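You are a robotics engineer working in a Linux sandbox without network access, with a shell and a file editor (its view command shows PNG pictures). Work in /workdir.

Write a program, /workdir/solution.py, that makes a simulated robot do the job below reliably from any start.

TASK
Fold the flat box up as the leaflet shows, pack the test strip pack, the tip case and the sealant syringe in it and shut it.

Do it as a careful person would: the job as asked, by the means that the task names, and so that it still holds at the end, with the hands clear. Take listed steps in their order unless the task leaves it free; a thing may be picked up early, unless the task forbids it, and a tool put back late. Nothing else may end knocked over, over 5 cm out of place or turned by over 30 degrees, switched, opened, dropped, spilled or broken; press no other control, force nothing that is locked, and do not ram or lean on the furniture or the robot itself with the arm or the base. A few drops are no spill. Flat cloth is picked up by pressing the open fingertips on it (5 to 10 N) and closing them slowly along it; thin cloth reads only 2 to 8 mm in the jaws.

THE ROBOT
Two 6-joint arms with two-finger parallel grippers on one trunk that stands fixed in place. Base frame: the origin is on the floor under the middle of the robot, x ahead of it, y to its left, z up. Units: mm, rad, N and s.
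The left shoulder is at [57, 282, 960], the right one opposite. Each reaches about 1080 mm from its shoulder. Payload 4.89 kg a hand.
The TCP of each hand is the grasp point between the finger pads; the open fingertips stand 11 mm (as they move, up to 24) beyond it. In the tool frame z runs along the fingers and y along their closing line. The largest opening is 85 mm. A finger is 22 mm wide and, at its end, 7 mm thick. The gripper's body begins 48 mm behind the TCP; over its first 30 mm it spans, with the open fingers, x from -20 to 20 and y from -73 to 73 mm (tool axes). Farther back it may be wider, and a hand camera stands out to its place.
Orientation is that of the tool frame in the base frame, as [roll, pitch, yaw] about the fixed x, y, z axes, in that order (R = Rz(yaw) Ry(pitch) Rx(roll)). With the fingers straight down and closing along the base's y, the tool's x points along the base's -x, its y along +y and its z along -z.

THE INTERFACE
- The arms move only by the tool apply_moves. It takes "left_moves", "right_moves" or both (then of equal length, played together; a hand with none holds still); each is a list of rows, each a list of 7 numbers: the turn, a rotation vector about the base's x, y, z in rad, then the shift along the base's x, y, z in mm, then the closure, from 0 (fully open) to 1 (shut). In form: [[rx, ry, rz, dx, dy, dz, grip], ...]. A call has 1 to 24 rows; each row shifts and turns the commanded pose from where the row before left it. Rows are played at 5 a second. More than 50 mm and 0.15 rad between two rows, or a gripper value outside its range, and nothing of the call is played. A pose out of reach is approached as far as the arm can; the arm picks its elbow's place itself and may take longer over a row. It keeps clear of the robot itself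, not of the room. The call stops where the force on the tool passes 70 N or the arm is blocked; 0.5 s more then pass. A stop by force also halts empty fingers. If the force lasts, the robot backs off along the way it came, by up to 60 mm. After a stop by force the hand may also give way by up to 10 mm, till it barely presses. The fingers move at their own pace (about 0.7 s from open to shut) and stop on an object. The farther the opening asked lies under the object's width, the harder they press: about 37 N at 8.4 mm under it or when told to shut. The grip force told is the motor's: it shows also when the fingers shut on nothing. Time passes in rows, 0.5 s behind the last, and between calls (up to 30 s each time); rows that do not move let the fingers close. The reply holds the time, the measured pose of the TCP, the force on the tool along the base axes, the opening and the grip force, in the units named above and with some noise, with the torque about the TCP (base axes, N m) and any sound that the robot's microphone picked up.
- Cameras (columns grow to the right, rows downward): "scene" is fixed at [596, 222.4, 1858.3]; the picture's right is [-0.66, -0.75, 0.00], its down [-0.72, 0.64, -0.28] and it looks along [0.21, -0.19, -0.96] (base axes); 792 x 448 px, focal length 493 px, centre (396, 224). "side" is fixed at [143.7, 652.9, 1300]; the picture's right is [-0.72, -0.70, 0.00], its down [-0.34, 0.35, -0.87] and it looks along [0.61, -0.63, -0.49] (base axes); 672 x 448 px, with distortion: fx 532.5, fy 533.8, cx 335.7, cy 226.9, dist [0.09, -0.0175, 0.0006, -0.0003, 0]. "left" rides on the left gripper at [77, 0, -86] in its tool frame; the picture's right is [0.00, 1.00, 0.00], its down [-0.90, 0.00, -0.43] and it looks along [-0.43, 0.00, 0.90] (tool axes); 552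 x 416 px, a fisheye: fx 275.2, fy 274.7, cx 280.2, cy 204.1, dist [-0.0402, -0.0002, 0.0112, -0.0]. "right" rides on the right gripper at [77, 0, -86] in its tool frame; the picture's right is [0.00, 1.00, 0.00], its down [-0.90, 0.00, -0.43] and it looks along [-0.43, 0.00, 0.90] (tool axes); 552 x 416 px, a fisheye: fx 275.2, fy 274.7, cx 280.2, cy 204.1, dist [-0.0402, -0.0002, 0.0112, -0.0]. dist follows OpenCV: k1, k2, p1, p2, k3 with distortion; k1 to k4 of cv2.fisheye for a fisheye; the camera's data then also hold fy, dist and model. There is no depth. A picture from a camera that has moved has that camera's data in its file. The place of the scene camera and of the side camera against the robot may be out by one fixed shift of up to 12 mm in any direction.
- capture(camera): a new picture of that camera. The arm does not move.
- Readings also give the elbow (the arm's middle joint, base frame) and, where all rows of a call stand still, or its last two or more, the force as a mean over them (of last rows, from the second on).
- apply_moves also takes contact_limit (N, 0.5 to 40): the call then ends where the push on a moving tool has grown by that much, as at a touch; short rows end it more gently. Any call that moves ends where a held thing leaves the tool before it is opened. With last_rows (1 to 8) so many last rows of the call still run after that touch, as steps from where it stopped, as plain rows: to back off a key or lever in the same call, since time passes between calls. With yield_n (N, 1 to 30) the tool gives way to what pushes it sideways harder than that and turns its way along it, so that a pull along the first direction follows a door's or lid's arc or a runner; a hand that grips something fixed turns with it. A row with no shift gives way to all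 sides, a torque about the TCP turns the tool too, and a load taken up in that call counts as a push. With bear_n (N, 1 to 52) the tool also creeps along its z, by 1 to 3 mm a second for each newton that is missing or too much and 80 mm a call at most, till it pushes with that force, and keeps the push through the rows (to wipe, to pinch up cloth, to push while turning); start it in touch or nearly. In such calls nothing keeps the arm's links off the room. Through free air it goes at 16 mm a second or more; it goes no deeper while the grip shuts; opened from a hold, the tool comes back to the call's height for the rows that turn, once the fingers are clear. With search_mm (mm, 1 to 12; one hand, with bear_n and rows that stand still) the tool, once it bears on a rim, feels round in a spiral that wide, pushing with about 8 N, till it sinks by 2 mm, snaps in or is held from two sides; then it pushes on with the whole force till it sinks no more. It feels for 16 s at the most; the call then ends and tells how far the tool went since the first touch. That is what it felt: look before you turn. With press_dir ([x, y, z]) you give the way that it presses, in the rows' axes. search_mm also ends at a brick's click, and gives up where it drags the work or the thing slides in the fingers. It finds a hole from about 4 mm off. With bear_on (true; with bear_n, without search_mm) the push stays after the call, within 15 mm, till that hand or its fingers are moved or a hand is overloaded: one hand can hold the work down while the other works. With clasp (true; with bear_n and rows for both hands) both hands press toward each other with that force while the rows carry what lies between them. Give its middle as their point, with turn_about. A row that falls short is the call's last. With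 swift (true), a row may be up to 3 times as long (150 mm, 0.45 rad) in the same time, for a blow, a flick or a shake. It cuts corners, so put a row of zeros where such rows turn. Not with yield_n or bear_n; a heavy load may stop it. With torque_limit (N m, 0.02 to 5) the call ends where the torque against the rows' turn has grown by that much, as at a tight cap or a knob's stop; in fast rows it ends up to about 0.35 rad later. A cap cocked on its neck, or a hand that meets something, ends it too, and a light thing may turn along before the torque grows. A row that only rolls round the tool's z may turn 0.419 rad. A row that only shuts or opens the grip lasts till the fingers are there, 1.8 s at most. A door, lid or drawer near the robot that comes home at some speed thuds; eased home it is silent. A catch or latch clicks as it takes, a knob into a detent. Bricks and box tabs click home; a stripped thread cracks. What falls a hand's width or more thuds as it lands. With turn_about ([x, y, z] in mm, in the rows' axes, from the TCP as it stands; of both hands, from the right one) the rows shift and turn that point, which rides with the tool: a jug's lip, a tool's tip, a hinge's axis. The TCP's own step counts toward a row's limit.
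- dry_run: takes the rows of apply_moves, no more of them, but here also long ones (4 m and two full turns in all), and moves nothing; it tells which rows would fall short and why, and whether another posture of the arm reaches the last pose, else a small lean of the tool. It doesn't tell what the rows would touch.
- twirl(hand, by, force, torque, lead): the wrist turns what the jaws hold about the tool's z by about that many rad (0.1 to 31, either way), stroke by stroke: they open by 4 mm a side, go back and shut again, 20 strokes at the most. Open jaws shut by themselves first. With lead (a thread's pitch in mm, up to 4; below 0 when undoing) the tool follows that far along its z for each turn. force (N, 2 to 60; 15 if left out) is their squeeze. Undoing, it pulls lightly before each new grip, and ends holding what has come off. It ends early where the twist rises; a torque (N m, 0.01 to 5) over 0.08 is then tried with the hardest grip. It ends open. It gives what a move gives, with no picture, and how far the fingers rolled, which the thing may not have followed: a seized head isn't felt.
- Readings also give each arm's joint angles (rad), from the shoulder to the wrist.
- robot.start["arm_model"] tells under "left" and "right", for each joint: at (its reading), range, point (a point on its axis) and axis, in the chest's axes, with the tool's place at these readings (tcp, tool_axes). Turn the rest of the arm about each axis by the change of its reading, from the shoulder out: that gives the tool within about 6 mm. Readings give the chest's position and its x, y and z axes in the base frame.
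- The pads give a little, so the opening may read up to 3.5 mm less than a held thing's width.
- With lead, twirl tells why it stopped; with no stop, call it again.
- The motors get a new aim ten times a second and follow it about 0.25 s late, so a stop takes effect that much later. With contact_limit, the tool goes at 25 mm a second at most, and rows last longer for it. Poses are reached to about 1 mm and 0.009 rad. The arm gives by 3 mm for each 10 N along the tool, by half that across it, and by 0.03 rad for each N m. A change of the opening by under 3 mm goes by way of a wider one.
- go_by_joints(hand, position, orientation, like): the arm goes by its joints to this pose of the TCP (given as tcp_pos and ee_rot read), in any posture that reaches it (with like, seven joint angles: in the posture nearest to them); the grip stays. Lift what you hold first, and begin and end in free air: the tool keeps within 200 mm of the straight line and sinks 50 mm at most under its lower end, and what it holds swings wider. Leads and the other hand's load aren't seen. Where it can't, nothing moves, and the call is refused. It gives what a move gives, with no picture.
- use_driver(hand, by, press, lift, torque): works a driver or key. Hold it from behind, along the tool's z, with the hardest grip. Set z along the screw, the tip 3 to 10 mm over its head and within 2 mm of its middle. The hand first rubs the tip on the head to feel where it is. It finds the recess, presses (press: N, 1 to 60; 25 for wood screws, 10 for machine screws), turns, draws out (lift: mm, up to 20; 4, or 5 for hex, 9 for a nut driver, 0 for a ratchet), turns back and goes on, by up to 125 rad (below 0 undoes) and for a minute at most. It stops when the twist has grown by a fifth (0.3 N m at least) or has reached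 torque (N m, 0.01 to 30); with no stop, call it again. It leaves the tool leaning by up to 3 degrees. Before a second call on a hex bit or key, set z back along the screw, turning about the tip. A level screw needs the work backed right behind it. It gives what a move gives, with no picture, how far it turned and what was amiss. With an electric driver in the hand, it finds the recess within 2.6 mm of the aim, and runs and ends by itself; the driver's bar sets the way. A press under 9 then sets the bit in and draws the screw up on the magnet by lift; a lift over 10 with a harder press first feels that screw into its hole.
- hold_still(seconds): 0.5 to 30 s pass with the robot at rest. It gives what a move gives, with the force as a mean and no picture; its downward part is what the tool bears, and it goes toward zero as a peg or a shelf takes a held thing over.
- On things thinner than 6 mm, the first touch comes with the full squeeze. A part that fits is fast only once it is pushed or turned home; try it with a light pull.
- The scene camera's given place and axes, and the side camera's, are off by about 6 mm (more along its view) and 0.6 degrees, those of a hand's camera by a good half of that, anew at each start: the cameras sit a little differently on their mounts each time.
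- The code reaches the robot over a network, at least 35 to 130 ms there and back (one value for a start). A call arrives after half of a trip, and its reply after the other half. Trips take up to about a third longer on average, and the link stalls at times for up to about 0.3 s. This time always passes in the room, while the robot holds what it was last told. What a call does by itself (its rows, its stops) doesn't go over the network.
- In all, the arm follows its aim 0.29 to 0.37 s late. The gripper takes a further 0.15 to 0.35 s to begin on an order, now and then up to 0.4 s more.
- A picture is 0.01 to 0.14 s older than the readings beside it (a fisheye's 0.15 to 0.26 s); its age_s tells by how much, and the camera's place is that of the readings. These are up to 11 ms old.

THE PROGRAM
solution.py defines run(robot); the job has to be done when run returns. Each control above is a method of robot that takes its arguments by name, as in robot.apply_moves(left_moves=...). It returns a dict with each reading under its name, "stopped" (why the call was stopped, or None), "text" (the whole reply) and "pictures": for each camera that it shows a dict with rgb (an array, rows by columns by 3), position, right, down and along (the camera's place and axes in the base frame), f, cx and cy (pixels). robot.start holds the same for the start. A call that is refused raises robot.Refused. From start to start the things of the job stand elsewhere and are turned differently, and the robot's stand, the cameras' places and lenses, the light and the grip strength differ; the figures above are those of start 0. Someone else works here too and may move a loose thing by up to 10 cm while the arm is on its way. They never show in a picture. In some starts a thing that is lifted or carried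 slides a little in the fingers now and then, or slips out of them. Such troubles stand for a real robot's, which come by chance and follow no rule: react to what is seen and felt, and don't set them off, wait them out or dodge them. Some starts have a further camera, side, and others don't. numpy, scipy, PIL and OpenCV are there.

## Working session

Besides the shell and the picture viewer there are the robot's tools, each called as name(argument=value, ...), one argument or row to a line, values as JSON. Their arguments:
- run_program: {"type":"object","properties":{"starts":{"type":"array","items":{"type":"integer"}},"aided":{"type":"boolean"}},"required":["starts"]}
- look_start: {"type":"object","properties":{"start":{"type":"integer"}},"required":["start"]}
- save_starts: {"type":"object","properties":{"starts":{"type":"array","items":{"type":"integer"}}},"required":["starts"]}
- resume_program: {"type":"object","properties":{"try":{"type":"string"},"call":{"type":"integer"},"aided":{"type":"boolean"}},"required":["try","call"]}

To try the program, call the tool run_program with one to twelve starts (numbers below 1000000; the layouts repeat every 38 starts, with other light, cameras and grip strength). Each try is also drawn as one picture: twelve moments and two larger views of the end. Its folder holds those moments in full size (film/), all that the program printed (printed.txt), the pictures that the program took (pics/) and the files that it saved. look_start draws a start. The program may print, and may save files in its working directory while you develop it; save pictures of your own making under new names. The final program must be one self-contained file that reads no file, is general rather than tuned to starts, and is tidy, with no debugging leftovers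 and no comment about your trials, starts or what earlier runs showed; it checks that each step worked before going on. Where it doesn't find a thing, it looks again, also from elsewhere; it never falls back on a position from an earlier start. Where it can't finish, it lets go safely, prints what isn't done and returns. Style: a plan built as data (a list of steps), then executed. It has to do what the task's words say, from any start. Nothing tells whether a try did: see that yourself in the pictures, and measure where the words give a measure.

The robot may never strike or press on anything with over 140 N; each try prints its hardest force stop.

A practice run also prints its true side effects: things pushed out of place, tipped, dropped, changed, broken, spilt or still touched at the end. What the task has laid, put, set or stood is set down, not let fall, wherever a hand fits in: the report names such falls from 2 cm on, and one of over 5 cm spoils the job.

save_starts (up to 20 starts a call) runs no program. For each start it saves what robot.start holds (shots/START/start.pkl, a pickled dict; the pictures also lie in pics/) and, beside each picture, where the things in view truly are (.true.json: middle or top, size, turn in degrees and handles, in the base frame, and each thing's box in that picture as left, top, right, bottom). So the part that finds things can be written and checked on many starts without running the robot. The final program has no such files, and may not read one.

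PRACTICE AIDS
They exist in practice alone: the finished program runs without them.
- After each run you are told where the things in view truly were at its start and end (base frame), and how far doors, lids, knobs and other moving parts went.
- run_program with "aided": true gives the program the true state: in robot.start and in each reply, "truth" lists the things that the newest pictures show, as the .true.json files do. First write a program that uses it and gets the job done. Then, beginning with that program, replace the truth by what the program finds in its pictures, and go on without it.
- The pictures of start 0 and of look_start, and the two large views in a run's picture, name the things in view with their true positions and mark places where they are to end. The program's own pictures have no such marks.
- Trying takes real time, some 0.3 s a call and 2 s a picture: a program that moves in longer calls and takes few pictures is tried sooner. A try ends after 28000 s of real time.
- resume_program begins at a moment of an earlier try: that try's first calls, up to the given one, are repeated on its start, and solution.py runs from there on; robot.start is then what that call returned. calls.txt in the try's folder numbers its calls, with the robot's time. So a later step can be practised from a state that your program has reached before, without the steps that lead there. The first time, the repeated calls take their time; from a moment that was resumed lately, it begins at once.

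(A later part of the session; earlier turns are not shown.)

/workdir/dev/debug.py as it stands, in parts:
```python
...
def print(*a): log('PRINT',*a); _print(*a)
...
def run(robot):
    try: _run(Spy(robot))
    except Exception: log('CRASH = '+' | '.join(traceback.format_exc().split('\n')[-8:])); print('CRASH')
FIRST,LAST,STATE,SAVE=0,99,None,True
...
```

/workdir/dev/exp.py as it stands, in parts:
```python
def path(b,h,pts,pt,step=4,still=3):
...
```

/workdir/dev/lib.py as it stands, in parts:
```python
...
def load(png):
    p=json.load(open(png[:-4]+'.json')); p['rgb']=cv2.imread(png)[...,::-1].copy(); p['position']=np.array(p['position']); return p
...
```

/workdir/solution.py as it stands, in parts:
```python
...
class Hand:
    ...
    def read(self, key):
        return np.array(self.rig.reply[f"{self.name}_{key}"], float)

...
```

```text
truly, parts that move: flat box inner wall turns from 90 (shut) to 0 (open) degrees: -0 at the start, -1.6 to 109.7 on the way, 88.6 at the end; flat box wall top turns from 90 (shut) to 0 (open) degrees: -0 at the start, -0 to 97.8 on the way, 90.6 at the end; flat box left front ear turns from 90 (shut) to 0 (open) degrees: -0 at the start, -0 to 158 on the way, 89.6 at the end; flat box front wall turns from 90 (shut) to 0 (open) degrees: -0 at the start, -0 to 93.5 on the way, 89.4 at the end; flat box left lid wing turns from 90 (shut) to 0 (open) degrees: 0 at the start, -0.2 to 162.7 on the way, 93.5 at the end; flat box left back ear turns from 90 (shut) to 0 (open) degrees: 0 at the start, 0 to 156.2 on the way, 89.4 at the end; flat box right front ear turns from 90 (shut) to 0 (open) degrees: -0 at the start, -0 to 157.7 on the way, 89.6 at the end; flat box lid turns from 90 (shut) to 0 (open) degrees: 0 at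 the start, -1 to 92.7 on the way, 92.7 at the end
The box is folded, packed and shut.

start 110: the program ran to its end; ended at 1337 s after 585 calls; force stops 0; side effects: none; picture: runs/065_start110/film.png
truly, at the start (base frame, mm): flat box middle [811.0, -231.0, 741.0], turned 1.0 degrees; test strip pack middle [828.0, 211.0, 749.0], turned 7.0 degrees; flat box inside top [810.0, -229.0, 743.0], turned 1.0 degrees; tip case middle [971.0, -442.0, 750.0], turned 164.0 degrees; sealant syringe middle [859.0, -566.0, 750.0], turned -77.0 degrees; flat box left front ear middle [690.0, -349.0, 741.0], turned to -0.0 degrees (shut 90.0, open 0.0); flat box left lid wing middle [697.0, 1.0, 741.0], turned to 0.0 degrees (shut 90.0, open 0.0); flat box left side middle [688.0, -232.0, 741.0], turned to 0.0 degrees (shut 90.0, open 0.0); flat box inner wall middle [812.0, -405.0, 741.0], turned to -0.0 degrees (shut 90.0, open 0.0); flat box wall top middle [812.0, -377.0, 741.0], turned to -0.0 degrees (shut 90.0, open 0.0); flat box lid flap middle [808.0, 106.0, 741.0], turned to 0.0 degrees (shut 90.0, open 0.0); flat box front wall middle [812.0, -348.0, 741.0], turned to -0.0 degrees (shut 90.0, open 0.0); flat box left back ear middle [687.0, -115.0, 741.0], turned to 0.0 degrees (shut 90.0, open 0.0); flat box lid middle [809.0, -2.0, 741.0], turned to 0.0 degrees (shut 90.0, open 0.0); flat box back wall middle [809.0, -114.0, 741.0], turned to -0.0 degrees (shut 90.0, open 0.0)
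truly, at the end (base frame, mm): flat box middle [715.0, -76.0, 741.0], turned -1.0 degrees; test strip pack middle [686.0, -19.0, 752.0], turned -1.0 degrees; flat box inside top [715.0, -74.0, 743.0], turned -1.0 degrees; tip case middle [765.0, -70.0, 753.0], turned 179.0 degrees; sealant syringe middle [688.0, -116.0, 753.0], turned -90.0 degrees; flat box wall top middle [713.0, -164.0, 793.0], turned to 90.1 degrees (shut 90.0, open 0.0); flat box front wall middle [713.0, -168.0, 767.0], turned to 89.4 degrees (shut 90.0, open 0.0); flat box right front ear middle [781.0, -165.0, 767.0], turned to 89.6 degrees (shut 90.0, open 0.0); flat box inner wall middle [713.0, -161.0, 767.0], turned to 89.1 degrees (shut 90.0, open 0.0); flat box lid flap middle [714.0, -156.0, 772.0], turned to 87.2 degrees (shut 90.0, open 0.0); flat box left front ear middle [646.0, -163.0, 767.0], turned to 89.6 degrees (shut 90.0, open 0.0); flat box lid middle [715.0, -69.0, 793.0], turned to 92.4 degrees (shut 90.0, open 0.0); flat box right lid wing middle [806.0, -73.0, 773.0], turned to 90.5 degrees (shut 90.0, open 0.0); flat box right side middle [811.0, -77.0, 767.0], turned to 89.3 degrees (shut 90.0, open 0.0); flat box left lid wing middle [623.0, -71.0, 773.0], turned to 92.1 degrees (shut 90.0, open 0.0); flat box left side middle [618.0, -75.0, 767.0], turned to 89.3 degrees (shut 90.0, open 0.0)
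truly, parts that move: flat box left front ear turns from 90 (shut) to 0 (open) degrees: -0 at the start, -0 to 155.9 on the way, 89.6 at the end; flat box left lid wing turns from 90 (shut) to 0 (open) degrees: 0 at the start, -0.2 to 160.4 on the way, 92.1 at the end; flat box left side turns from 90 (shut) to 0 (open) degrees: 0 at the start, 0 to 92 on the way, 89.3 at the end; flat box inner wall turns from 90 (shut) to 0 (open) degrees: -0 at the start, -0.2 to 111 on the way, 89.1 at the end; flat box wall top turns from 90 (shut) to 0 (open) degrees: -0 at the start, -0 to 98.3 on the way, 90.1 at the end; flat box lid flap turns from 90 (shut) to 0 (open) degrees: 0 at the start, 0 to 97.1 on the way, 87.2 at the end; flat box front wall turns from 90 (shut) to 0 (open) degrees: -0 at the start, -0 to 92 on the way, 89.4 at the end; flat box left back ear turns from 90 (shut) to 0 (open) degrees: 0 at the start, 0 to 154.5 on the way, 89.5 at the end
The box is folded, packed and shut.

start 112: the program ran to its end; ended at 1196 s after 524 calls; force stops 0; side effects: none; picture: runs/065_start112/film.png
truly, at the start (base frame, mm): flat box middle [768.0, -188.0, 741.0], turned -15.0 degrees; test strip pack middle [786.0, 314.0, 749.0], turned -106.0 degrees; flat box inside top [768.0, -187.0, 743.0], turned -15.0 degrees; tip case middle [964.0, -426.0, 750.0], turned -4.0 degrees; sealant syringe middle [801.0, -489.0, 750.0], turned 131.0 degrees; flat box left lid wing middle [719.0, 65.0, 741.0], turned to 0.0 degrees (shut 90.0, open 0.0); flat box left back ear middle [680.0, -44.0, 741.0], turned to 0.0 degrees (shut 90.0, open 0.0); flat box inner wall middle [723.0, -357.0, 741.0], turned to -0.0 degrees (shut 90.0,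 open 0.0); flat box lid middle [827.0, 33.0, 741.0], turned to 0.0 degrees (shut 90.0, open 0.0); flat box lid flap middle [854.0, 137.0, 741.0], turned to 0.0 degrees (shut 90.0, open 0.0); flat box left front ear middle [620.0, -270.0, 741.0], turned to -0.0 degrees (shut 90.0, open 0.0); flat box wall top middle [730.0, -329.0, 741.0], turned to -0.0 degrees (shut 90.0, open 0.0); flat box front wall middle [738.0, -302.0, 741.0], turned to -0.0 degrees (shut 90.0, open 0.0); flat box back wall middle [798.0, -75.0, 741.0], turned to -0.0 degrees (shut 90.0, open 0.0); flat box left side middle [650.0, -157.0, 741.0], turned to 0.0 degrees (shut 90.0, open 0.0); flat box right front ear middle [855.0, -333.0, 741.0], turned to -0.0 degrees (shut 90.0, open 0.0)
truly, at the end (base frame, mm): flat box middle [710.0, -80.0, 741.0], turned -1.0 degrees; test strip pack middle [684.0, -24.0, 752.0], turned 179.0 degrees; flat box inside top [711.0, -78.0, 743.0], turned -1.0 degrees; tip case middle [760.0, -76.0, 753.0], turned -3.0 degrees; sealant syringe middle [694.0, -121.0, 753.0], turned 89.0 degrees; flat box wall top middle [709.0, -169.0, 792.0], turned to 90.6 degrees (shut 90.0, open 0.0); flat box right front ear middle [776.0, -170.0, 767.0], turned to 89.6 degrees (shut 90.0, open 0.0); flat box front wall middle [709.0, -172.0, 767.0], turned to 89.4 degrees (shut 90.0, open 0.0); flat box inner wall middle [709.0, -165.0, 767.0], turned to 88.6 degrees (shut 90.0, open 0.0); flat box lid flap middle [709.0, -160.0, 772.0], turned to 87.4 degrees (shut 90.0, open 0.0); flat box left front ear middle [641.0, -167.0, 767.0], turned to 89.6 degrees (shut 90.0, open 0.0); flat box lid middle [711.0, -73.0, 793.0], turned to 92.2 degrees (shut 90.0, open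 0.0); flat box right lid wing middle [802.0, -78.0, 773.0], turned to 91.7 degrees (shut 90.0, open 0.0); flat box right side middle [807.0, -82.0, 767.0], turned to 89.2 degrees (shut 90.0, open 0.0); flat box left lid wing middle [620.0, -75.0, 773.0], turned to 93.1 degrees (shut 90.0, open 0.0); flat box left side middle [614.0, -78.0, 767.0], turned to 89.2 degrees (shut 90.0, open 0.0)
truly, parts that move: flat box left lid wing turns from 90 (shut) to 0 (open) degrees: 0 at the start, -0.4 to 162.4 on the way, 93.1 at the end; flat box left back ear turns from 90 (shut) to 0 (open) degrees: 0 at the start, 0 to 158.1 on the way, 89.4 at the end; flat box inner wall turns from 90 (shut) to 0 (open) degrees: -0 at the start, -0.3 to 110.9 on the way, 88.6 at the end; flat box lid turns from 90 (shut) to 0 (open) degrees: 0 at the start, -1.2 to 92.2 on the way, 92.2 at the end; flat box lid flap turns from 90 (shut) to 0 (open) degrees: 0 at the start, 0 to 98.1 on the way, 87.4 at the end; flat box left front ear turns from 90 (shut) to 0 (open) degrees: -0 at the start, -0 to 155.8 on the way, 89.6 at the end; flat box wall top turns from 90 (shut) to 0 (open) degrees: -0 at the start, -0 to 98 on the way, 90.6 at the end; flat box front wall turns from 90 (shut) to 0 (open) degrees: -0 at the start, -0 to 90.6 on the way, 89.4 at the end
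The box is folded, packed and shut.

start 2031: the program ran to its end; ended at 1345 s after 572 calls; force stops 0; side effects: none; picture: runs/065_start2031/film.png
truly, at the start (base frame, mm): flat box middle [704.0, -149.0, 741.0], turned -10.0 degrees; test strip pack middle [609.0, 283.0, 749.0], turned -43.0 degrees; flat box inside top [704.0, -147.0, 743.0], turned -10.0 degrees; tip case middle [761.0, -500.0, 750.0], turned 57.0 degrees; sealant syringe middle [560.0, -444.0, 750.0], turned 38.0 degrees; flat box left lid wing middle [635.0, 100.0, 741.0], turned to 0.0 degrees (shut 90.0, open 0.0); flat box left back ear middle [604.0, -12.0, 741.0], turned to 0.0 degrees (shut 90.0, open 0.0); flat box lid middle [744.0, 77.0, 741.0], turned to 0.0 degrees (shut 90.0, open 0.0); flat box back wall middle [724.0, -33.0, 741.0], turned to -0.0 degrees (shut 90.0, open 0.0); flat box lid flap middle [763.0, 183.0, 741.0], turned to 0.0 degrees (shut 90.0, open 0.0); flat box left side middle [583.0, -127.0, 741.0], turned to 0.0 degrees (shut 90.0, open 0.0); flat box inner wall middle [673.0, -321.0, 741.0], turned to 0.0 degrees (shut 90.0, open 0.0); flat box right lid wing middle [855.0, 60.0, 741.0], turned to 0.0 degrees (shut 90.0, open 0.0); flat box wall top middle [678.0, -293.0, 741.0], turned to -0.0 degrees (shut 90.0, open 0.0); flat box right back ear middle [844.0, -56.0, 741.0], turned to 0.0 degrees (shut 90.0, open 0.0); flat box left front ear middle [563.0, -243.0, 741.0], turned to -0.0 degrees (shut 90.0, open 0.0)
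truly, at the end (base frame, mm): flat box middle [561.0, -141.0, 741.0], turned -2.0 degrees; test strip pack middle [533.0, -86.0, 752.0], turned -2.0 degrees; flat box inside top [561.0, -139.0, 743.0], turned -2.0 degrees; tip case middle [608.0, -139.0, 753.0], turned -2.0 degrees; sealant syringe middle [541.0, -181.0, 753.0], turned 88.0 degrees; flat box wall top middle [558.0, -229.0, 792.0], turned to 90.7 degrees (shut 90.0, open 0.0); flat box right front ear middle [625.0, -231.0, 767.0], turned to 89.6 degrees (shut 90.0, open 0.0); flat box front wall middle [558.0, -233.0, 767.0], turned to 89.4 degrees (shut 90.0, open 0.0); flat box lid flap middle [558.0, -221.0, 773.0], turned to 87.5 degrees (shut 90.0, open 0.0); flat box inner wall middle [558.0, -225.0, 767.0], turned to 88.5 degrees (shut 90.0, open 0.0); flat box left front ear middle [490.0, -227.0, 767.0], turned to 89.6 degrees (shut 90.0, open 0.0); flat box lid middle [561.0, -134.0, 793.0], turned to 92.1 degrees (shut 90.0, open 0.0); flat box right lid wing middle [652.0, -140.0, 773.0], turned to 91.7 degrees (shut 90.0, open 0.0); flat box right side middle [657.0, -144.0, 767.0], turned to 89.2 degrees (shut 90.0, open 0.0); flat box left lid wing middle [470.0, -134.0, 773.0], turned to 94.2 degrees (shut 90.0, open 0.0); flat box left side middle [464.0, -138.0, 767.0], turned to 89.2 degrees (shut 90.0, open 0.0)
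truly, parts that move: flat box left lid wing turns from 90 (shut) to 0 (open) degrees: 0 at the start, -0.3 to 164 on the way, 94.2 at the end; flat box left back ear turns from 90 (shut) to 0 (open) degrees: 0 at the start, 0 to 156.8 on the way, 89.4 at the end; flat box lid turns from 90 (shut) to 0 (open) degrees: 0 at the start, -1.2 to 92.1 on the way, 92.1 at the end; flat box back wall turns from 90 (shut) to 0 (open) degrees: -0 at the start, -0 to 90.5 on the way, 87.5 at the end; flat box lid flap turns from 90 (shut) to 0 (open) degrees: 0 at the start, 0 to 99.9 on the way, 87.5 at the end; flat box left side turns from 90 (shut) to 0 (open) degrees: 0 at the start, 0 to 92 on the way, 89.2 at the end; flat box inner wall turns from 90 (shut) to 0 (open) degrees: 0 at the start, -1.6 to 109.1 on the way, 88.5 at the end; flat box right lid wing turns from 90 (shut) to 0 (open) degrees: 0 at the start, 0 to 159.5 on the way, 91.7 at the end
pack the tip case: the right arm stopped in row 11 (right hand): the held thing left the tool; the commanded pose is now the measured one
The box is folded, packed and shut.

start 5417: the program ran to its end; ended at 1336 s after 546 calls; force stops 0; side effects: none; picture: runs/065_start5417/film.png
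truly, at the start (base frame, mm): flat box middle [782.0, -161.0, 742.0], turned 7.0 degrees; test strip pack middle [621.0, 320.0, 749.0], turned -116.0 degrees; flat box inside top [782.0, -160.0, 743.0], turned 7.0 degrees; tip case middle [821.0, -472.0, 750.0], turned 89.0 degrees; sealant syringe middle [663.0, -496.0, 750.0], turned 29.0 degrees; flat box left lid wing middle [644.0, 57.0, 741.0], turned to 0.0 degrees (shut 90.0, open 0.0); flat box lid middle [755.0, 66.0, 741.0], turned to 0.0 degrees (shut 90.0, open 0.0); flat box lid flap middle [743.0, 173.0, 741.0], turned to 0.0 degrees (shut 90.0, open 0.0); flat box left back ear middle [647.0, -60.0, 742.0], turned to 0.0 degrees (shut 90.0, open 0.0); flat box back wall middle [768.0, -45.0, 741.0], turned to -0.0 degrees (shut 90.0, open 0.0); flat box right lid wing middle [866.0, 83.0, 741.0], turned to 0.0 degrees (shut 90.0, open 0.0); flat box left front ear middle [675.0, -292.0, 741.0], turned to 0.0 degrees (shut 90.0, open 0.0); flat box left side middle [661.0, -176.0, 741.0], turned to 0.0 degrees (shut 90.0, open 0.0); flat box right back ear middle [890.0, -31.0, 742.0], turned to 0.0 degrees (shut 90.0, open 0.0); flat box right side middle [903.0, -147.0, 742.0], turned to 0.0 degrees (shut 90.0, open 0.0)
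truly, at the end (base frame, mm): flat box middle [658.0, -151.0, 741.0], turned -1.0 degrees; test strip pack middle [633.0, -98.0, 752.0], turned 180.0 degrees; flat box inside top [658.0, -150.0, 743.0], turned -1.0 degrees; tip case middle [703.0, -150.0, 753.0], turned 179.0 degrees; sealant syringe middle [638.0, -193.0, 753.0], turned 89.0 degrees; flat box wall top middle [657.0, -240.0, 792.0], turned to 90.9 degrees (shut 90.0, open 0.0); flat box right front ear middle [725.0, -241.0, 767.0], turned to 89.6 degrees (shut 90.0, open 0.0); flat box front wall middle [657.0, -243.0, 767.0], turned to 89.4 degrees (shut 90.0, open 0.0); flat box lid flap middle [658.0, -232.0, 772.0], turned to 87.2 degrees (shut 90.0, open 0.0); flat box inner wall middle [657.0, -236.0, 767.0], turned to 88.3 degrees (shut 90.0, open 0.0); flat box left front ear middle [590.0, -239.0, 767.0], turned to 89.6 degrees (shut 90.0, open 0.0); flat box lid middle [658.0, -144.0, 793.0], turned to 92.4 degrees (shut 90.0, open 0.0); flat box right lid wing middle [750.0, -149.0, 773.0], turned to 90.8 degrees (shut 90.0, open 0.0); flat box right side middle [755.0, -152.0, 767.0], turned to 89.3 degrees (shut 90.0, open 0.0); flat box left lid wing middle [567.0, -147.0, 773.0], turned to 91.4 degrees (shut 90.0, open 0.0); flat box left side middle [562.0, -150.0, 767.0], turned to 89.3 degrees (shut 90.0, open 0.0)
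truly, parts that move: flat box left lid wing turns from 90 (shut) to 0 (open) degrees: 0 at the start, -0.8 to 158.8 on the way, 91.4 at the end; flat box lid turns from 90 (shut) to 0 (open) degrees: 0 at the start, -1.1 to 92.4 on the way, 92.4 at the end; flat box lid flap turns from 90 (shut) to 0 (open) degrees: 0 at the start, 0 to 103.4 on the way, 87.2 at the end; flat box left back ear turns from 90 (shut) to 0 (open) degrees: 0 at the start, 0 to 157.5 on the way, 89.4 at the end; flat box back wall turns from 90 (shut) to 0 (open) degrees: -0 at the start, -0 to 90.5 on the way, 87.5 at the end; flat box right lid wing turns from 90 (shut) to 0 (open) degrees: 0 at the start, -0.1 to 157.9 on the way, 90.8 at the end; flat box left front ear turns from 90 (shut) to 0 (open) degrees: 0 at the start, 0 to 155.5 on the way, 89.6 at the end; flat box left side turns from 90 (shut) to 0 (open) degrees: 0 at the start, 0 to 92 on the way, 89.3 at the end
The box is folded, packed and shut.

start 40213: the program ran to its end; ended at 1224 s after 508 calls; force stops 0; side effects: none; picture: runs/065_start40213/film.png
truly, at the start (base frame, mm): flat box middle [794.0, -70.0, 741.0], turned 17.0 degrees; test strip pack middle [758.0, 383.0, 749.0], turned -118.0 degrees; flat box inside top [793.0, -68.0, 743.0], turned 17.0 degrees; tip case middle [912.0, -399.0, 750.0], turned 71.0 degrees; sealant syringe middle [689.0, -409.0, 750.0], turned 1.0 degrees; flat box left lid wing middle [620.0, 121.0, 741.0], turned to 0.0 degrees (shut 90.0, open 0.0); flat box lid flap middle [697.0, 253.0, 741.0], turned to 0.0 degrees (shut 90.0, open 0.0); flat box lid middle [728.0, 150.0, 741.0], turned to 0.0 degrees (shut 90.0, open 0.0); flat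 box left back ear middle [643.0, 7.0, 741.0], turned to 0.0 degrees (shut 90.0, open 0.0); flat box left front ear middle [710.0, -217.0, 741.0], turned to -0.0 degrees (shut 90.0, open 0.0); flat box back wall middle [760.0, 43.0, 741.0], turned to -0.0 degrees (shut 90.0, open 0.0); flat box right lid wing middle [834.0, 185.0, 741.0], turned to 0.0 degrees (shut 90.0, open 0.0); flat box left side middle [677.0, -105.0, 741.0], turned to 0.0 degrees (shut 90.0, open 0.0); flat box inner wall middle [844.0, -237.0, 741.0], turned to -0.0 degrees (shut 90.0, open 0.0); flat box wall top middle [835.0, -210.0, 741.0], turned to -0.0 degrees (shut 90.0, open 0.0); flat box front wall middle [827.0, -182.0, 741.0], turned to -0.0 degrees (shut 90.0, open 0.0)
truly, at the end (base frame, mm): flat box middle [662.0, -81.0, 741.0], turned 0.0 degrees; test strip pack middle [638.0, -28.0, 752.0], turned 180.0 degrees; flat box inside top [662.0, -80.0, 743.0], turned 0.0 degrees; tip case middle [711.0, -81.0, 753.0], turned 0.0 degrees; sealant syringe middle [641.0, -122.0, 753.0], turned 90.0 degrees; flat box wall top middle [662.0, -170.0, 792.0], turned to 90.6 degrees (shut 90.0, open 0.0); flat box front wall middle [662.0, -173.0, 767.0], turned to 89.4 degrees (shut 90.0, open 0.0); flat box right front ear middle [729.0, -170.0, 767.0], turned to 89.6 degrees (shut 90.0, open 0.0); flat box inner wall middle [662.0, -166.0, 767.0], turned to 88.6 degrees (shut 90.0, open 0.0); flat box lid flap middle [662.0, -161.0, 772.0], turned to 87.4 degrees (shut 90.0, open 0.0); flat box left front ear middle [594.0, -170.0, 767.0], turned to 89.6 degrees (shut 90.0, open 0.0); flat box lid middle [662.0, -74.0, 793.0], turned to 92.2 degrees (shut 90.0, open 0.0); flat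 box right lid wing middle [753.0, -77.0, 773.0], turned to 90.2 degrees (shut 90.0, open 0.0); flat box right side middle [758.0, -81.0, 767.0], turned to 89.2 degrees (shut 90.0, open 0.0); flat box left lid wing middle [570.0, -78.0, 773.0], turned to 92.2 degrees (shut 90.0, open 0.0); flat box left side middle [565.0, -81.0, 767.0], turned to 89.2 degrees (shut 90.0, open 0.0)
truly, parts that move: flat box left lid wing turns from 90 (shut) to 0 (open) degrees: 0 at the start, -0.4 to 160.7 on the way, 92.2 at the end; flat box lid flap turns from 90 (shut) to 0 (open) degrees: 0 at the start, 0 to 99.2 on the way, 87.4 at the end; flat box lid turns from 90 (shut) to 0 (open) degrees: 0 at the start, -1.3 to 92.2 on the way, 92.2 at the end; flat box left back ear turns from 90 (shut) to 0 (open) degrees: 0 at the start, 0 to 159.1 on the way, 89.4 at the end; flat box left front ear turns from 90 (shut) to 0 (open) degrees: -0 at the start, -0 to 155.2 on the way, 89.6 at the end; flat box back wall turns from 90 (shut) to 0 (open) degrees: -0 at the start, -0 to 90.5 on the way, 87.5 at the end; flat box right lid wing turns from 90 (shut) to 0 (open) degrees: 0 at the start, -0.1 to 157.3 on the way, 90.2 at the end; flat box left side turns from 90 (shut) to 0 (open) degrees: 0 at the start, -0.1 to 92 on the way, 89.2 at the end
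The box is folded, packed and shut.

start 77780: the program ran to its end; ended at 1316 s after 537 calls; force stops 0; side effects: none; picture: runs/065_start77780/film.png
truly, at the start (base frame, mm): flat box middle [761.0, -109.0, 741.0], turned 161.0 degrees; test strip pack middle [679.0, 321.0, 749.0], turned -60.0 degrees; flat box inside top [760.0, -110.0, 743.0], turned 161.0 degrees; tip case middle [901.0, -457.0, 750.0], turned 128.0 degrees; sealant syringe middle [795.0, -481.0, 750.0], turned 173.0 degrees; flat box lid flap middle [652.0, -427.0, 741.0], turned to 0.0 degrees (shut 90.0, open 0.0); flat box right lid wing middle [579.0, -292.0, 741.0], turned to 0.0 degrees (shut 90.0, open 0.0); flat box lid middle [686.0, -326.0, 741.0], turned to 0.0 degrees (shut 90.0, open 0.0); flat box right front ear middle [683.0, 42.0, 741.0], turned to -0.0 degrees (shut 90.0, open 0.0); flat box right back ear middle [607.0, -180.0, 741.0], turned to 0.0 degrees (shut 90.0, open 0.0); flat box left lid wing middle [791.0, -365.0, 741.0], turned to 0.0 degrees (shut 90.0, open 0.0); flat box right side middle [645.0, -69.0, 741.0], turned to 0.0 degrees (shut 90.0, open 0.0); flat box back wall middle [723.0, -220.0, 741.0], turned to -0.0 degrees (shut 90.0, open 0.0); flat box wall top middle [808.0, 30.0, 741.0], turned to -0.0 degrees (shut 90.0, open 0.0); flat box inner wall middle [817.0, 57.0, 741.0], turned to -0.0 degrees (shut 90.0, open 0.0); flat box front wall middle [799.0, 2.0, 741.0], turned to -0.0 degrees (shut 90.0, open 0.0)
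truly, at the end (base frame, mm): flat box middle [710.0, 18.0, 741.0], turned -179.0 degrees; test strip pack middle [683.0, -38.0, 752.0], turned 0.0 degrees; flat box inside top [710.0, 16.0, 743.0], turned -179.0 degrees; tip case middle [758.0, 15.0, 753.0], turned -180.0 degrees; sealant syringe middle [689.0, 58.0, 753.0], turned 90.0 degrees; flat box wall top middle [709.0, 106.0, 793.0], turned to 90.4 degrees (shut 90.0, open 0.0); flat box front wall middle [709.0, 109.0, 767.0], turned to 89.4 degrees (shut 90.0, open 0.0); flat box left front ear middle [777.0, 107.0, 767.0], turned to 89.6 degrees (shut 90.0, open 0.0); flat box inner wall middle [709.0, 102.0, 767.0], turned to 88.8 degrees (shut 90.0, open 0.0); flat box lid flap middle [709.0, 98.0, 771.0], turned to 87.1 degrees (shut 90.0, open 0.0); flat box right front ear middle [642.0, 105.0, 767.0], turned to 89.6 degrees (shut 90.0, open 0.0); flat box back wall middle [711.0, -75.0, 767.0], turned to 87.5 degrees (shut 90.0, open 0.0); flat box left back ear middle [779.0, -70.0, 767.0], turned to 89.4 degrees (shut 90.0, open 0.0); flat box right back ear middle [643.0, -71.0, 767.0], turned to 89.5 degrees (shut 90.0, open 0.0)
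truly, parts that move: flat box lid flap turns from 90 (shut) to 0 (open) degrees: 0 at the start, 0 to 101.2 on the way, 87.1 at the end; flat box right lid wing turns from 90 (shut) to 0 (open) degrees: 0 at the start, -0.4 to 160.2 on the way, 92.2 at the end; flat box lid turns from 90 (shut) to 0 (open) degrees: 0 at the start, -1.2 to 92.6 on the way, 92.6 at the end; flat box right front ear turns from 90 (shut) to 0 (open) degrees: -0 at the start, -0 to 157.2 on the way, 89.6 at the end; flat box right back ear turns from 90 (shut) to 0 (open) degrees: 0 at the start, 0 to 156.2 on the way, 89.5 at the end; flat box left lid wing turns from 90 (shut) to 0 (open) degrees: 0 at the start, -0.2 to 161.1 on the way, 92.6 at the end; flat box right side turns from 90 (shut) to 0 (open) degrees: 0 at the start, 0 to 92 on the way, 89.3 at the end; flat box back wall turns from 90 (shut) to 0 (open) degrees: -0 at the start, -0 to 90.5 on the way, 87.5 at the end
The box is folded, packed and shut.

start 310999: the program ran to its end; ended at 1244 s after 517 calls; force stops 1, the hardest at 70 N; side effects: none; picture: runs/065_start310999/film.png
truly, at the start (base frame, mm): flat box middle [760.0, -104.0, 741.0], turned 17.0 degrees; test strip pack middle [874.0, 309.0, 749.0], turned -48.0 degrees; flat box inside top [759.0, -103.0, 743.0], turned 17.0 degrees; tip case middle [954.0, -410.0, 750.0], turned 147.0 degrees; sealant syringe middle [612.0, -460.0, 750.0], turned 110.0 degrees; flat box left lid wing middle [584.0, 84.0, 741.0], turned to 0.0 degrees (shut 90.0, open 0.0); flat box lid middle [691.0, 115.0, 741.0], turned to 0.0 degrees (shut 90.0, open 0.0); flat box lid flap middle [659.0, 217.0, 741.0], turned to 0.0 degrees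 (shut 90.0, open 0.0); flat box left back ear middle [609.0, -29.0, 741.0], turned to 0.0 degrees (shut 90.0, open 0.0); flat box back wall middle [725.0, 8.0, 741.0], turned to -0.0 degrees (shut 90.0, open 0.0); flat box left front ear middle [679.0, -253.0, 741.0], turned to -0.0 degrees (shut 90.0, open 0.0); flat box right lid wing middle [797.0, 151.0, 741.0], turned to 0.0 degrees (shut 90.0, open 0.0); flat box left side middle [643.0, -141.0, 741.0], turned to 0.0 degrees (shut 90.0, open 0.0); flat box inner wall middle [812.0, -271.0, 741.0], turned to -0.0 degrees (shut 90.0, open 0.0); flat box wall top middle [804.0, -244.0, 741.0], turned to -0.0 degrees (shut 90.0, open 0.0); flat box right back ear middle [841.0, 44.0, 741.0], turned to 0.0 degrees (shut 90.0, open 0.0)
truly, at the end (base frame, mm): flat box middle [613.0, -100.0, 741.0], turned 1.0 degrees; test strip pack middle [585.0, -45.0, 752.0], turned 0.0 degrees; flat box inside top [612.0, -99.0, 743.0], turned 1.0 degrees; tip case middle [661.0, -97.0, 753.0], turned -179.0 degrees; sealant syringe middle [596.0, -140.0, 753.0], turned 91.0 degrees; flat box wall top middle [614.0, -189.0, 792.0], turned to 90.6 degrees (shut 90.0, open 0.0); flat box front wall middle [614.0, -192.0, 767.0], turned to 89.4 degrees (shut 90.0, open 0.0); flat box right front ear middle [681.0, -188.0, 767.0], turned to 89.6 degrees (shut 90.0, open 0.0); flat box inner wall middle [614.0, -185.0, 767.0], turned to 88.6 degrees (shut 90.0, open 0.0); flat box lid flap middle [614.0, -181.0, 772.0], turned to 87.3 degrees (shut 90.0, open 0.0); flat box left front ear middle [546.0, -190.0, 767.0], turned to 89.6 degrees (shut 90.0, open 0.0); flat box lid middle [612.0, -93.0, 793.0], turned to 92.3 degrees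 (shut 90.0, open 0.0); flat box right lid wing middle [703.0, -95.0, 773.0], turned to 94.4 degrees (shut 90.0, open 0.0); flat box right side middle [709.0, -99.0, 767.0], turned to 89.2 degrees (shut 90.0, open 0.0); flat box left lid wing middle [521.0, -98.0, 773.0], turned to 92.9 degrees (shut 90.0, open 0.0); flat box left side middle [516.0, -102.0, 767.0], turned to 89.2 degrees (shut 90.0, open 0.0)
truly, parts that move: flat box left lid wing turns from 90 (shut) to 0 (open) degrees: 0 at the start, -0.1 to 161.4 on the way, 92.9 at the end; flat box lid turns from 90 (shut) to 0 (open) degrees: 0 at the start, -1.2 to 92.3 on the way, 92.3 at the end; flat box lid flap turns from 90 (shut) to 0 (open) degrees: 0 at the start, 0 to 99.9 on the way, 87.3 at the end; flat box left back ear turns from 90 (shut) to 0 (open) degrees: 0 at the start, 0 to 156.9 on the way, 89.4 at the end; flat box back wall turns from 90 (shut) to 0 (open) degrees: -0 at the start, -0 to 90.5 on the way, 87.5 at the end; flat box left front ear turns from 90 (shut) to 0 (open) degrees: -0 at the start, -0 to 155 on the way, 89.6 at the end; flat box right lid wing turns from 90 (shut) to 0 (open) degrees: 0 at the start, -0.1 to 164.2 on the way, 94.4 at the end; flat box left side turns from 90 (shut) to 0 (open) degrees: 0 at the start, -0.1 to 92 on the way, 89.2 at the end
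fold up the back ears: the left arm stopped in row 8 (left hand): the force on the tool passed its limit at 70 N (the readings are from after the stop); the commanded pose is now the measured one
The box is folded, packed and shut.
```

```bash
cd /workdir && cp solution.py dev/solution065.py && awk '/capture/{printf "%s(%s) ",$1,$2}' runs/065_start107/calls.txt; echo; echo; awk '/capture/{printf "%s ",$1}' runs/065_start310999/calls.txt; echo; sed -n '48,100p' runs/065_start310999/calls.txt | awk '{printf "%s:%s%s ",$1,$2,($4=="capture"?"C":"")}'; ls runs/065_start107/pics | tr '\n' ' ' | sed 's/[0-9]*_[a-z]*.json//g' | cut -c1-900
```

```text
3(4.3) 4(4.4) 5(4.5) 7(9.2) 9(14.8) 12(19.7) 15(25.9) 17(31.5) 20(36.4) 24(43.0) 25(43.1) 28(46.0) 32(59.6) 35(64.8) 49(86.5) 54(92.6) 59(106.3) 74(130.6) 78(137.7) 98(191.9) 116(234.8) 126(254.6) 161(340.1) 163(344.1) 172(363.0) 205(446.4) 207(451.3) 217(473.9) 251(557.4) 253(561.4) 263(583.1) 287(654.3) 289(658.3) 300(681.6) 323(751.4) 325(755.4) 336(778.3) 359(827.3) 409(946.3) 425(980.3) 441(1014.2) 456(1047.1) 

3 4 5 7 9 12 15 17 20 24 25 27 47 56 84 85 87 95 115 117 125 159 161 171 205 207 217 239 241 251 275 311 313 322 370 372 406 408 415 417 431 437 450 453 466 468 470 512 515 
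48:101.0 49:105.8 50:107.1 51:108.4 52:110.2 53:112.2 54:114.0 55:118.0 56:118.1C 57:122.3 58:127.1 59:128.4 60:129.8 61:132.3 62:133.7 63:135.0 64:138.3 65:140.7 66:142.4 67:148.0 68:151.7 69:154.1 70:155.4 71:156.9 72:159.7 73:164.5 74:166.6 75:167.9 76:169.2 77:171.8 78:173.1 79:175.7 80:178.0 81:182.0 82:184.1 83:186.7 84:186.8C 85:186.9C 86:190.0 87:190.1C 88:192.1 89:196.8 90:198.2 91:199.9 92:201.9 93:203.6 94:206.8 95:206.8C 96:211.0 97:215.8 98:217.2 99:219.7 100:221.1  000_left.png  000_right.png  000_scene.png  000_side.png  003_left.png  004_right.png  005_scene.png  007_left.png  010_left.png  013_left.png  017_right.png  020_right.png  023_right.png  028_left.png  029_right.png  033_right.png  038_right.png  042_right.png  060_right.png  066_right.png  072_right.png  091_right.png  096_right.png  121_right.png  142_right.png  154_left.png  194_left.png  196_left.png  206_right.png  243_right.png  245_right.png  256_right.png  293_right.png  295_right.png  306_right.png  332_right.png  334_right.png  346_right.png  371_right.png  373_right.png  384_right.png  408_right.png  461_right.png  478_right.png  494_right.png  510_right.png 
```

```bash
cd /workdir && cat dev/mock.py | head -50; cat runs/065_start107/pics/371_right.json | tr -d ' \n' | cut -c1-500; echo;  cat runs/065_start107/pics/000_scene.json | tr -d ' \n' | cut -c1-300; ls runs/065_start107/pics/005*
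```

```text
# kinematic mock: catches Python errors, row-limit violations and reach
import glob,pickle,json,sys
exec(''.join(open(f).read() for f in sorted(glob.glob('/workdir/src/*.py'))))
S=int(sys.argv[1]) if len(sys.argv)>1 else 0
class R:
    class Refused(Exception): pass
    def __init__(s):
        s.start=pickle.load(open(f'/workdir/shots/{S}/start.pkl','rb')); s.r=dict(s.start); s.r['text']='click'; s.r['stopped']=None; s.t=0; s.n=0; s.mx=0
    def capture(s,camera): return s.start
    def apply_moves(s,**k):
        s.n+=1
        for h,sd in (('left',1),('right',-1)):
            rows=k.get(h+'_moves',[]); assert len(rows)<=24; json.dumps(k)
            for r in rows:
                assert np.linalg.norm(r[:3])<=0.15 and np.linalg.norm(r[3:6])<=50 and 0<=r[6]<=1,r
                s.r[h+'_tcp_pos']=p=np.add(s.r[h+'_tcp_pos'],r[3:6]); s.r[h+'_ee_rot']=(Rotation.from_rotvec(r[:3])*Rotation.from_euler('xyz',s.r[h+'_ee_rot'])).as_euler('xyz')
                s.r[h+'_grip_width']=max(10.5,85*(1-r[6])); s.t+=0.2; s.mx=max(s.mx,np.hypot(p[0]-60,p[1]-420*sd))
        s.t+=0.6
        return s.r
_f=fit_box
def fit_box(v,f,a,c=(),mounts=(),**k):
    _f(v,f,a,c,reaches=(3,)); return f,a,1.0
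search_angle=lambda v,f,a,c:a[c]
r=R(); b=Bench(r)
for st in PLAN:
    try: st[1](b,**st[2])
    except Trouble as e: print('  trouble',e); b.let_go()
    print(st[0],r.n,int(r.t),int(r.mx)); r.mx=0
{"position":[615.3,-72.3,1035.8],"right":[-1.0,0.0045,0.0008],"down":[0.0045,0.9034,0.4287],"along":[0.0012,0.4287,-0.9035],"f":275.2,"cx":280.2,"cy":204.1,"fy":274.7,"dist":[-0.0402,-0.0002,0.0112,-0.0],"model":"fisheye","age_s":0.232}

{"position":[537.5,-63.5,1800.3],"right":[0.5983,-0.8013,0.0],"down":[-0.7932,-0.5923,-0.1411],"along":[0.1131,0.0844,-0.99],"f":387.9,"cx":396.0,"cy":224.0,"age_s":0.083}
runs/065_start107/pics/005_scene.json
runs/065_start107/pics/005_scene.png
```

```bash
cd /workdir && cat > dev/replay.py <<'E'
# replay.py RUN LAST: rebuild states.txt (bench state at each step's start) of an unaided try from its pictures; n = real call number of last capture
import glob,pickle,json,sys,os
from PIL import Image
D=glob.glob(f'/workdir/runs/{sys.argv[1]}*')[0]; os.chdir(D)
if os.path.exists('states.txt'): os.remove('states.txt')
exec(open('solution.py').read()+open('/workdir/dev/debug.py').read()); LAST=int(sys.argv[2]); SAVE=False
pics=[p for p in sorted(glob.glob('pics/*.png')) if '/000_' not in p]
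caps=[int(l.split()[0]) for l in open('calls.txt') if 'capture' in l]
class R:
    class Refused(Exception): pass
    def __init__(s):
        s.start=pickle.load(open('/workdir/shots/0/start.pkl','rb')); s.r=dict(s.start); s.r['text']='click'; s.r['stopped']=None
    def capture(s,camera):
        p=pics.pop(0); assert camera in p,(p,camera); d=json.load(open(p[:-3]+'json')); d['rgb']=np.array(Image.open(p).convert('RGB')); _n[0]=caps.pop(0)-1
        return {'pictures':{camera:d}}
    def apply_moves(s,**k):
        for h in ('left','right'):
            for r in k.get(h+'_moves',[]):
                s.r[h+'_tcp_pos']=np.add(s.r[h+'_tcp_pos'],r[3:6]); s.r[h+'_ee_rot']=(Rotation.from_rotvec(r[:3])*Rotation.from_euler('xyz',s.r[h+'_ee_rot'])).as_euler('xyz')
                s.r[h+'_grip_width']=max(10.5,85*(1-r[6]))
        return s.r
run(R())
E
python3 dev/replay.py 065_start107 9 | head -3; grep -E '^STEP|^FIT|CRASH' runs/065_start107/log.txt | cut -c1-150 | sed 's/true None//' | uniq | head -32
```

```text
roll the front wall over into its slots: the tabs are not in their slots
roll the front wall over into its slots: a side is not held upright
CRASH
STEP 0 find the flat box call 0 edge None
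FIT#5 735.1 57.5 32.1 q0.56  
FIT#21 733.5 63.3 32.4 q0.97  [ 3.  -5.2  8.2 -0.2 -0.1 -0.3] [ 3.9  2.3 -1.8  0.   0.1  0. ] 
STEP 1 find the things call 21 edge 501.25
STEP 2 choose where to fold call 25 edge 501.25
STEP 3 set aside what lies in the way call 25 edge 501.25
STEP 4 slide the flat box into place call 76 edge 501.25
FIT#78 733.2 63.2 32.4 q1.00  
FIT#98 633.3 -21.6 1.9 q0.99  
FIT#116 623.6 -17.8 0.2 q0.99  
STEP 5 fold up the back ears call 116 edge 501.25
FIT#126 623.6 -18.1 0.4 q0.86  
FIT#163 622.1 -20.0 0.3 q0.97 {'near back ear': 92, 'far back ear': 91} 
STEP 6 fold up the front ears call 163 edge 501.25
FIT#172 622.7 -21.0 0.1 q0.90  
FIT#207 619.6 -18.9 0.2 q0.97 {'near front ear': 90, 'far front ear': 91} 
STEP 7 fold up the sides call 207 edge 501.25
FIT#217 621.2 -20.2 0.2 q0.92  
FIT#253 617.0 -19.6 -0.2 q0.97 {'near side': 52, 'far side': 54} 
STEP 8 fold up the front wall call 253 edge 501.25
FIT#263 618.5 -20.6 -0.3 q0.90  
FIT#289 615.2 -19.6 -0.1 q0.97 {'front wall': 3, 'wall top': 0} 
FIT#300 616.5 -20.8 -0.3 q0.90  
FIT#325 613.4 -19.0 -0.1 q0.97 {'front wall': 48, 'wall top': 15} 
STEP 9 roll the front wall over into its slots call 325 edge 501.25
FIT#336 615.0 -20.6 -0.2 q0.87  
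FIT#425 614.6 -13.5 -0.7 q0.54 {'near side': 58, 'far side': 59, 'front wall': 68} 
FIT#425 614.1 -13.6 -0.7 q0.78 {'near side': 59, 'far side': 58, 'front wall': 46} 
FIT#441 611.8 -12.7 -0.7 q0.77  
CRASH =   File "<string>", line 668, in hold |   File "<string>", line 606, in look |   File "<string>", line 602, in view |   File "<string>", line 1
PRINT CRASH
```

```bash
cd /workdir && X='TRIES=1' dev/mk 065_start107 9 9
```

```text
/workdir/runs/065_start107 call 325
```

resume_program(
  try="065_start107",
  call=325,
  aided=true,
)

```text
start 107: the program ran to its end; ended at 965 s after 92 calls; force stops 0; side effects: none; picture: runs/066_start107/film.png
truly, at the start (base frame, mm): flat box middle [734.0, 62.0, 741.0], turned 33.0 degrees; test strip pack middle [694.0, 450.0, 749.0], turned 26.0 degrees; flat box inside top [733.0, 63.0, 743.0], turned 33.0 degrees; tip case middle [770.0, -240.0, 750.0], turned 166.0 degrees; sealant syringe middle [617.0, -245.0, 750.0], turned 81.0 degrees; flat box left front ear middle [695.0, -103.0, 741.0], turned to -0.0 degrees (shut 90.0, open 0.0); flat box lid flap middle [551.0, 345.0, 741.0], turned to 0.0 degrees (shut 90.0, open 0.0); flat box lid middle [610.0, 254.0, 741.0], turned to 0.0 degrees (shut 90.0, open 0.0); flat box left lid wing middle [514.0, 197.0, 741.0], turned to 0.0 degrees (shut 90.0, open 0.0); flat box left side middle [631.0, -4.0, 741.0], turned to 0.0 degrees (shut 90.0, open 0.0); flat box right lid wing middle [702.0, 318.0, 741.0], turned to 0.0 degrees (shut 90.0, open 0.0); flat box inner wall middle [828.0, -85.0, 741.0], turned to -0.0 degrees (shut 90.0, open 0.0); flat box wall top middle [813.0, -61.0, 741.0], turned to -0.0 degrees (shut 90.0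, open 0.0); flat box front wall middle [797.0, -37.0, 741.0], turned to -0.0 degrees (shut 90.0, open 0.0); flat box back wall middle [670.0, 160.0, 741.0], turned to -0.0 degrees (shut 90.0, open 0.0); flat box left back ear middle [568.0, 94.0, 741.0], turned to 0.0 degrees (shut 90.0, open 0.0)
truly, at the end (base frame, mm): flat box middle [613.0, -17.0, 741.0], turned 0.0 degrees; test strip pack middle [694.0, 450.0, 749.0], turned 26.0 degrees; flat box inside top [613.0, -15.0, 743.0], turned 0.0 degrees; tip case middle [737.0, -320.0, 750.0], turned 180.0 degrees; sealant syringe middle [619.0, -396.0, 750.0], turned 90.0 degrees; flat box wall top middle [613.0, -105.0, 792.0], turned to 90.9 degrees (shut 90.0, open 0.0); flat box right side middle [710.0, -17.0, 767.0], turned to 89.3 degrees (shut 90.0, open 0.0); flat box right front ear middle [681.0, -105.0, 767.0], turned to 89.6 degrees (shut 90.0, open 0.0); flat box inner wall middle [613.0, -102.0, 767.0], turned to 88.3 degrees (shut 90.0, open 0.0); flat box right back ear middle [681.0, 71.0, 767.0], turned to 90.4 degrees (shut 90.0, open 0.0); flat box front wall middle [613.0, -109.0, 767.0], turned to 89.4 degrees (shut 90.0, open 0.0); flat box left side middle [516.0, -17.0, 767.0], turned to 89.3 degrees (shut 90.0, open 0.0); flat box left front ear middle [546.0, -105.0, 767.0], turned to 89.6 degrees (shut 90.0, open 0.0); flat box left back ear middle [545.0, 71.0, 767.0], turned to 90.4 degrees (shut 90.0, open 0.0); flat box back wall middle [613.0, 100.0, 741.0], turned to -0.0 degrees (shut 90.0, open 0.0); flat box lid flap middle [613.0, 320.0, 741.0], turned to 0.0 degrees (shut 90.0, open 0.0)
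truly, parts that move: flat box left front ear turns from 90 (shut) to 0 (open) degrees: -0 at the start, -0 to 157.1 on the way, 89.6 at the end; flat box lid flap turns from 90 (shut) to 0 (open) degrees: 0 at the start, 0 to 0 on the way, 0 at the end; flat box lid turns from 90 (shut) to 0 (open) degrees: 0 at the start, -0.2 to 0.3 on the way, 0 at the end; flat box left lid wing turns from 90 (shut) to 0 (open) degrees: 0 at the start, -0.6 to 1 on the way, 0.2 at the end; flat box left side turns from 90 (shut) to 0 (open) degrees: 0 at the start, 0 to 92 on the way, 89.3 at the end; flat box right lid wing turns from 90 (shut) to 0 (open) degrees: 0 at the start, -0.1 to 0.1 on the way, 0.1 at the end; flat box inner wall turns from 90 (shut) to 0 (open) degrees: -0 at the start, -1.6 to 110.9 on the way, 88.3 at the end; flat box wall top turns from 90 (shut) to 0 (open) degrees: -0 at the start, -0 to 98.2 on the way, 90.9 at the end
The box is folded, packed and shut.
```

```bash
cd /workdir && grep -E 'FIT' runs/066*/log.txt | cut -c1-130 | head -2; W=105 dev/rg 066 364 420 | grep -E '=|!!|PRINT' | sed -E 's/ (LFE|RFE|LBE|RBE)=[0-9]*//g; s/ [0-9]+s / /'
```

```text
FIT#335 616.0 -21.0 -0.5 q0.88  true (613, -20, 741, 0, 0)
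FIT#417 613.5 -14.8 -0.3 q0.95 {'near side': 91, 'far side': 91, 'front wall': 87} true (613, -17, 741, 0, 0)
#364 r -1,-97,91 F -0,-2,0 w0 box=(614,-20,742,0,0) IW=3 WT=14 FW=87 
#365 r -0,-68,84 F -0,-5,1 w0 box=(614,-20,744,0,1) IW=12 WT=35 FW=91 
#366 r -0,-55,68 F -1,-1,2 w0 box=(614,-17,741,0,0) WT=60 
#367 r -1,-61,68 F -0,-2,2 w12 IW=10 
#368 r -0,-67,67 F 0,-2,2 w24 WT=63 
#370 r -1,-78,67 F -0,1,2 w48 IW=8 
#371 r -0,-78,41 F 0,-0,5 w49 WT=72 IW=43 
#372 r -1,-81,16 F -1,1,4 w49 IW=46 WT=98 
#373 r -0,-76,14 F -0,1,3 w37 IW=48 
#374 r 0,-78,14 F -0,-4,3 w31 box=(614,-15,742,0,1) IW=59 
#375 r -0,-78,15 F 1,5,3 w30 box=(614,-16,743,0,1) IW=63 WT=95 
#376 r -1,-82,15 F 0,-2,4 w22 box=(613,-17,742,0,0) IW=86 WT=79 
#377 r -0,-85,15 F -1,-4,7 w13 box=(614,-17,741,0,0) IW=105 WT=70 
#378 r -0,-84,14 F 1,2,3 w11 box=(613,-16,741,0,0) IW=109 
#379 r -0,-84,14 F -1,-3,2 w9 box=(613,-15,741,0,0) 
#381 r 0,-81,15 F -1,-1,-0 w30 box=(613,-14,741,0,0) 
#387 r 1,-84,55 F -9,-4,36 w0 IW=107 
#394 r 1,-80,14 F 0,-4,-2 w29 box=(614,-14,742,0,0) 
#395 r 1,-81,15 F -1,4,3 w15 box=(614,-10,742,0,0) IW=111 
#396 r 1,-82,15 F 0,5,1 w11 box=(613,-12,742,0,1) 
#397 r 1,-85,14 F -2,3,-1 w9 box=(613,-15,742,0,0) 
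#398 r 0,-88,13 F -2,1,-0 w10 box=(613,-19,741,0,0) WT=68 
#399 r 1,-87,15 F 0,-3,0 w9 box=(613,-18,742,0,1) IW=109 WT=71 
#400 r 0,-86,15 F -1,-2,-0 w9 box=(613,-17,742,0,1) 
#401 r 0,-86,15 F 1,-0,-0 w30 box=(613,-17,741,0,0) 
#403 r 0,-86,75 F -0,-0,0 w0 IW=107 
#406 r 0,-85,53 F -7,-1,32 w0 WT=91 IW=88 !! heard: click, click
#410 l -2,88,61 F 0,0,0 w85 FW=89 LS=89 RS=89 
PRINT The box is folded, packed and shut.
```

```bash
cd /workdir && cat > dev/press.py <<'E'
import glob,re,sys
for d in sorted(sum((glob.glob(f'/workdir/runs/{r}*') for r in sys.argv[1:]),[])):
    st={};out=[];on=False;sq=None;nsq=0;pw=85
    for l in open(d+'/log.txt'):
        if l.startswith('STEP'): on='roll' in l
        for k,v in re.findall(r' (FW|WT|IW)=(-?\d+)',l): st[k]=int(v)
        m=re.match(r'#(\d+) \S+ (.) (\S+),(\S+),(\S+) F (\S+),(\S+),(\S+) w(\S+)',l)
        if not(on and m): continue
        y,z,fy,fz,w=[float(m[i]) for i in (4,5,7,8,9)]; s=f"{st.get('WT')}/{st.get('IW')}"
        if y<-70 and z<20 and w<17: sq=f'{s}w{w:.0f}'; nsq+=1
        if y<-70 and z>60 and sq: rel=s
        if y<-70 and fz>25 and z>45 and sq: out.append(f"[{nsq}] {sq}>{rel}>{s}{'C' if st['WT']>80 else '-'}"); sq=None; nsq=0
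    print(d[-7:],' ; '.join(out))
E
python3 dev/press.py 057 063 066
```

```text
tart100 [6] 73/107w10>75/104>92/88C
start92 [6] 71/109w9>76/103>92/87C
start93 [4] 70/110w9>70/108>70/108- ; [6] 73/107w9>75/103>92/88C
start94 [5] 73/107w9>75/103>92/88C
start95 [7] 74/106w9>76/102>91/88C
start97 [6] 71/109w9>71/107>92/87C
start98 [4] 69/110w9>69/108>71/108- ; [6] 72/108w9>74/104>92/88C
start99 [6] 73/107w9>75/104>92/87C
tart101 [9] 74/107w9>76/104>91/88C
tart102 [9] 71/109w9>71/107>91/88C
tart103 [4] 71/109w9>71/109>73/105- ; [6] 75/105w9>75/103>91/88C
tart104 [5] 73/108w9>75/104>91/88C
tart105 [5] 71/109w9>71/107>92/88C
tart106 [6] 74/106w9>76/103>92/87C
start78 [5] 73/107w9>75/104>91/88C
start94 [6] 77/104w10>79/100>92/87C
tart107 [4] 70/109w9>70/109>70/107- ; [6] 71/109w9>71/107>91/88C
```

```bash
cd /workdir && awk 'NR>=359 && NR<=409{printf "%s:%.1f ",$1,$2-p} {p=$2}' runs/065_start107/calls.txt; echo; echo; awk '$1>=358 && $1<=409{printf "%s:%.1f ",$1,$2-p} {p=$2}' runs/066_start107/calls.txt; echo; W=100 dev/rg 066 381 394 | sed -E 's/ [0-9]+s / /'
```

```text
359:0.1 360:2.0 361:3.8 362:1.3 363:5.3 364:5.5 365:4.3 366:1.5 367:1.2 368:1.5 369:1.5 370:2.9 371:2.9 372:1.7 373:2.1 374:1.8 375:2.1 376:2.8 377:1.9 378:1.9 379:3.7 380:2.5 381:1.1 382:3.9 383:1.5 384:1.3 385:2.1 386:5.1 387:1.7 388:1.7 389:2.4 390:0.9 391:3.9 392:2.3 393:1.3 394:1.3 395:2.5 396:1.5 397:2.5 398:1.9 399:3.9 400:1.9 401:3.0 402:3.3 403:4.7 404:1.3 405:1.7 406:1.9 407:1.7 408:2.4 409:0.1 

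358:2.5 359:0.1 360:2.0 361:3.7 362:1.3 363:1.3 364:5.3 365:5.5 366:4.3 367:1.5 368:1.2 369:1.5 370:1.5 371:2.9 372:2.9 373:1.7 374:2.3 375:1.9 376:2.1 377:2.0 378:1.9 379:1.9 380:3.7 381:1.7 382:1.0 383:3.9 384:1.6 385:1.3 386:2.1 387:5.0 388:1.7 389:2.5 390:0.9 391:3.9 392:3.6 393:1.5 394:2.1 395:2.0 396:2.1 397:2.1 398:2.7 399:1.9 400:3.7 401:2.9 402:1.1 403:3.9 404:1.5 405:2.1 406:5.1 407:1.7 408:1.7 409:2.5 
#381 r 0,-81,15 F -1,-1,-0 w30 box=(613,-14,741,0,0) 
#382 r -1,-82,74 F 0,0,0 w30 
#383 r -1,-82,74 F 1,-0,0 w0 
#384 r -1,-82,63 F -1,-1,1 w0 
#385 r -0,-84,64 F -0,0,0 w0 
#386 r 1,-84,57 F -1,1,-0 w0 
#387 r 1,-84,55 F -9,-4,36 w0 IW=107 
#388 r 1,-84,55 F 0,1,35 w0 
#389 r -3,-86,68 F 0,1,1 w0 
#390 r -3,-85,80 F -0,-0,0 w0 
#391 r 1,-82,80 F 0,0,1 w36 
#392 r 0,-83,15 F 0,0,0 w36 
#393 r 1,-79,14 F 1,0,0 w36 
#394 r 1,-80,14 F 0,-4,-2 w29 box=(614,-14,742,0,0) 
```

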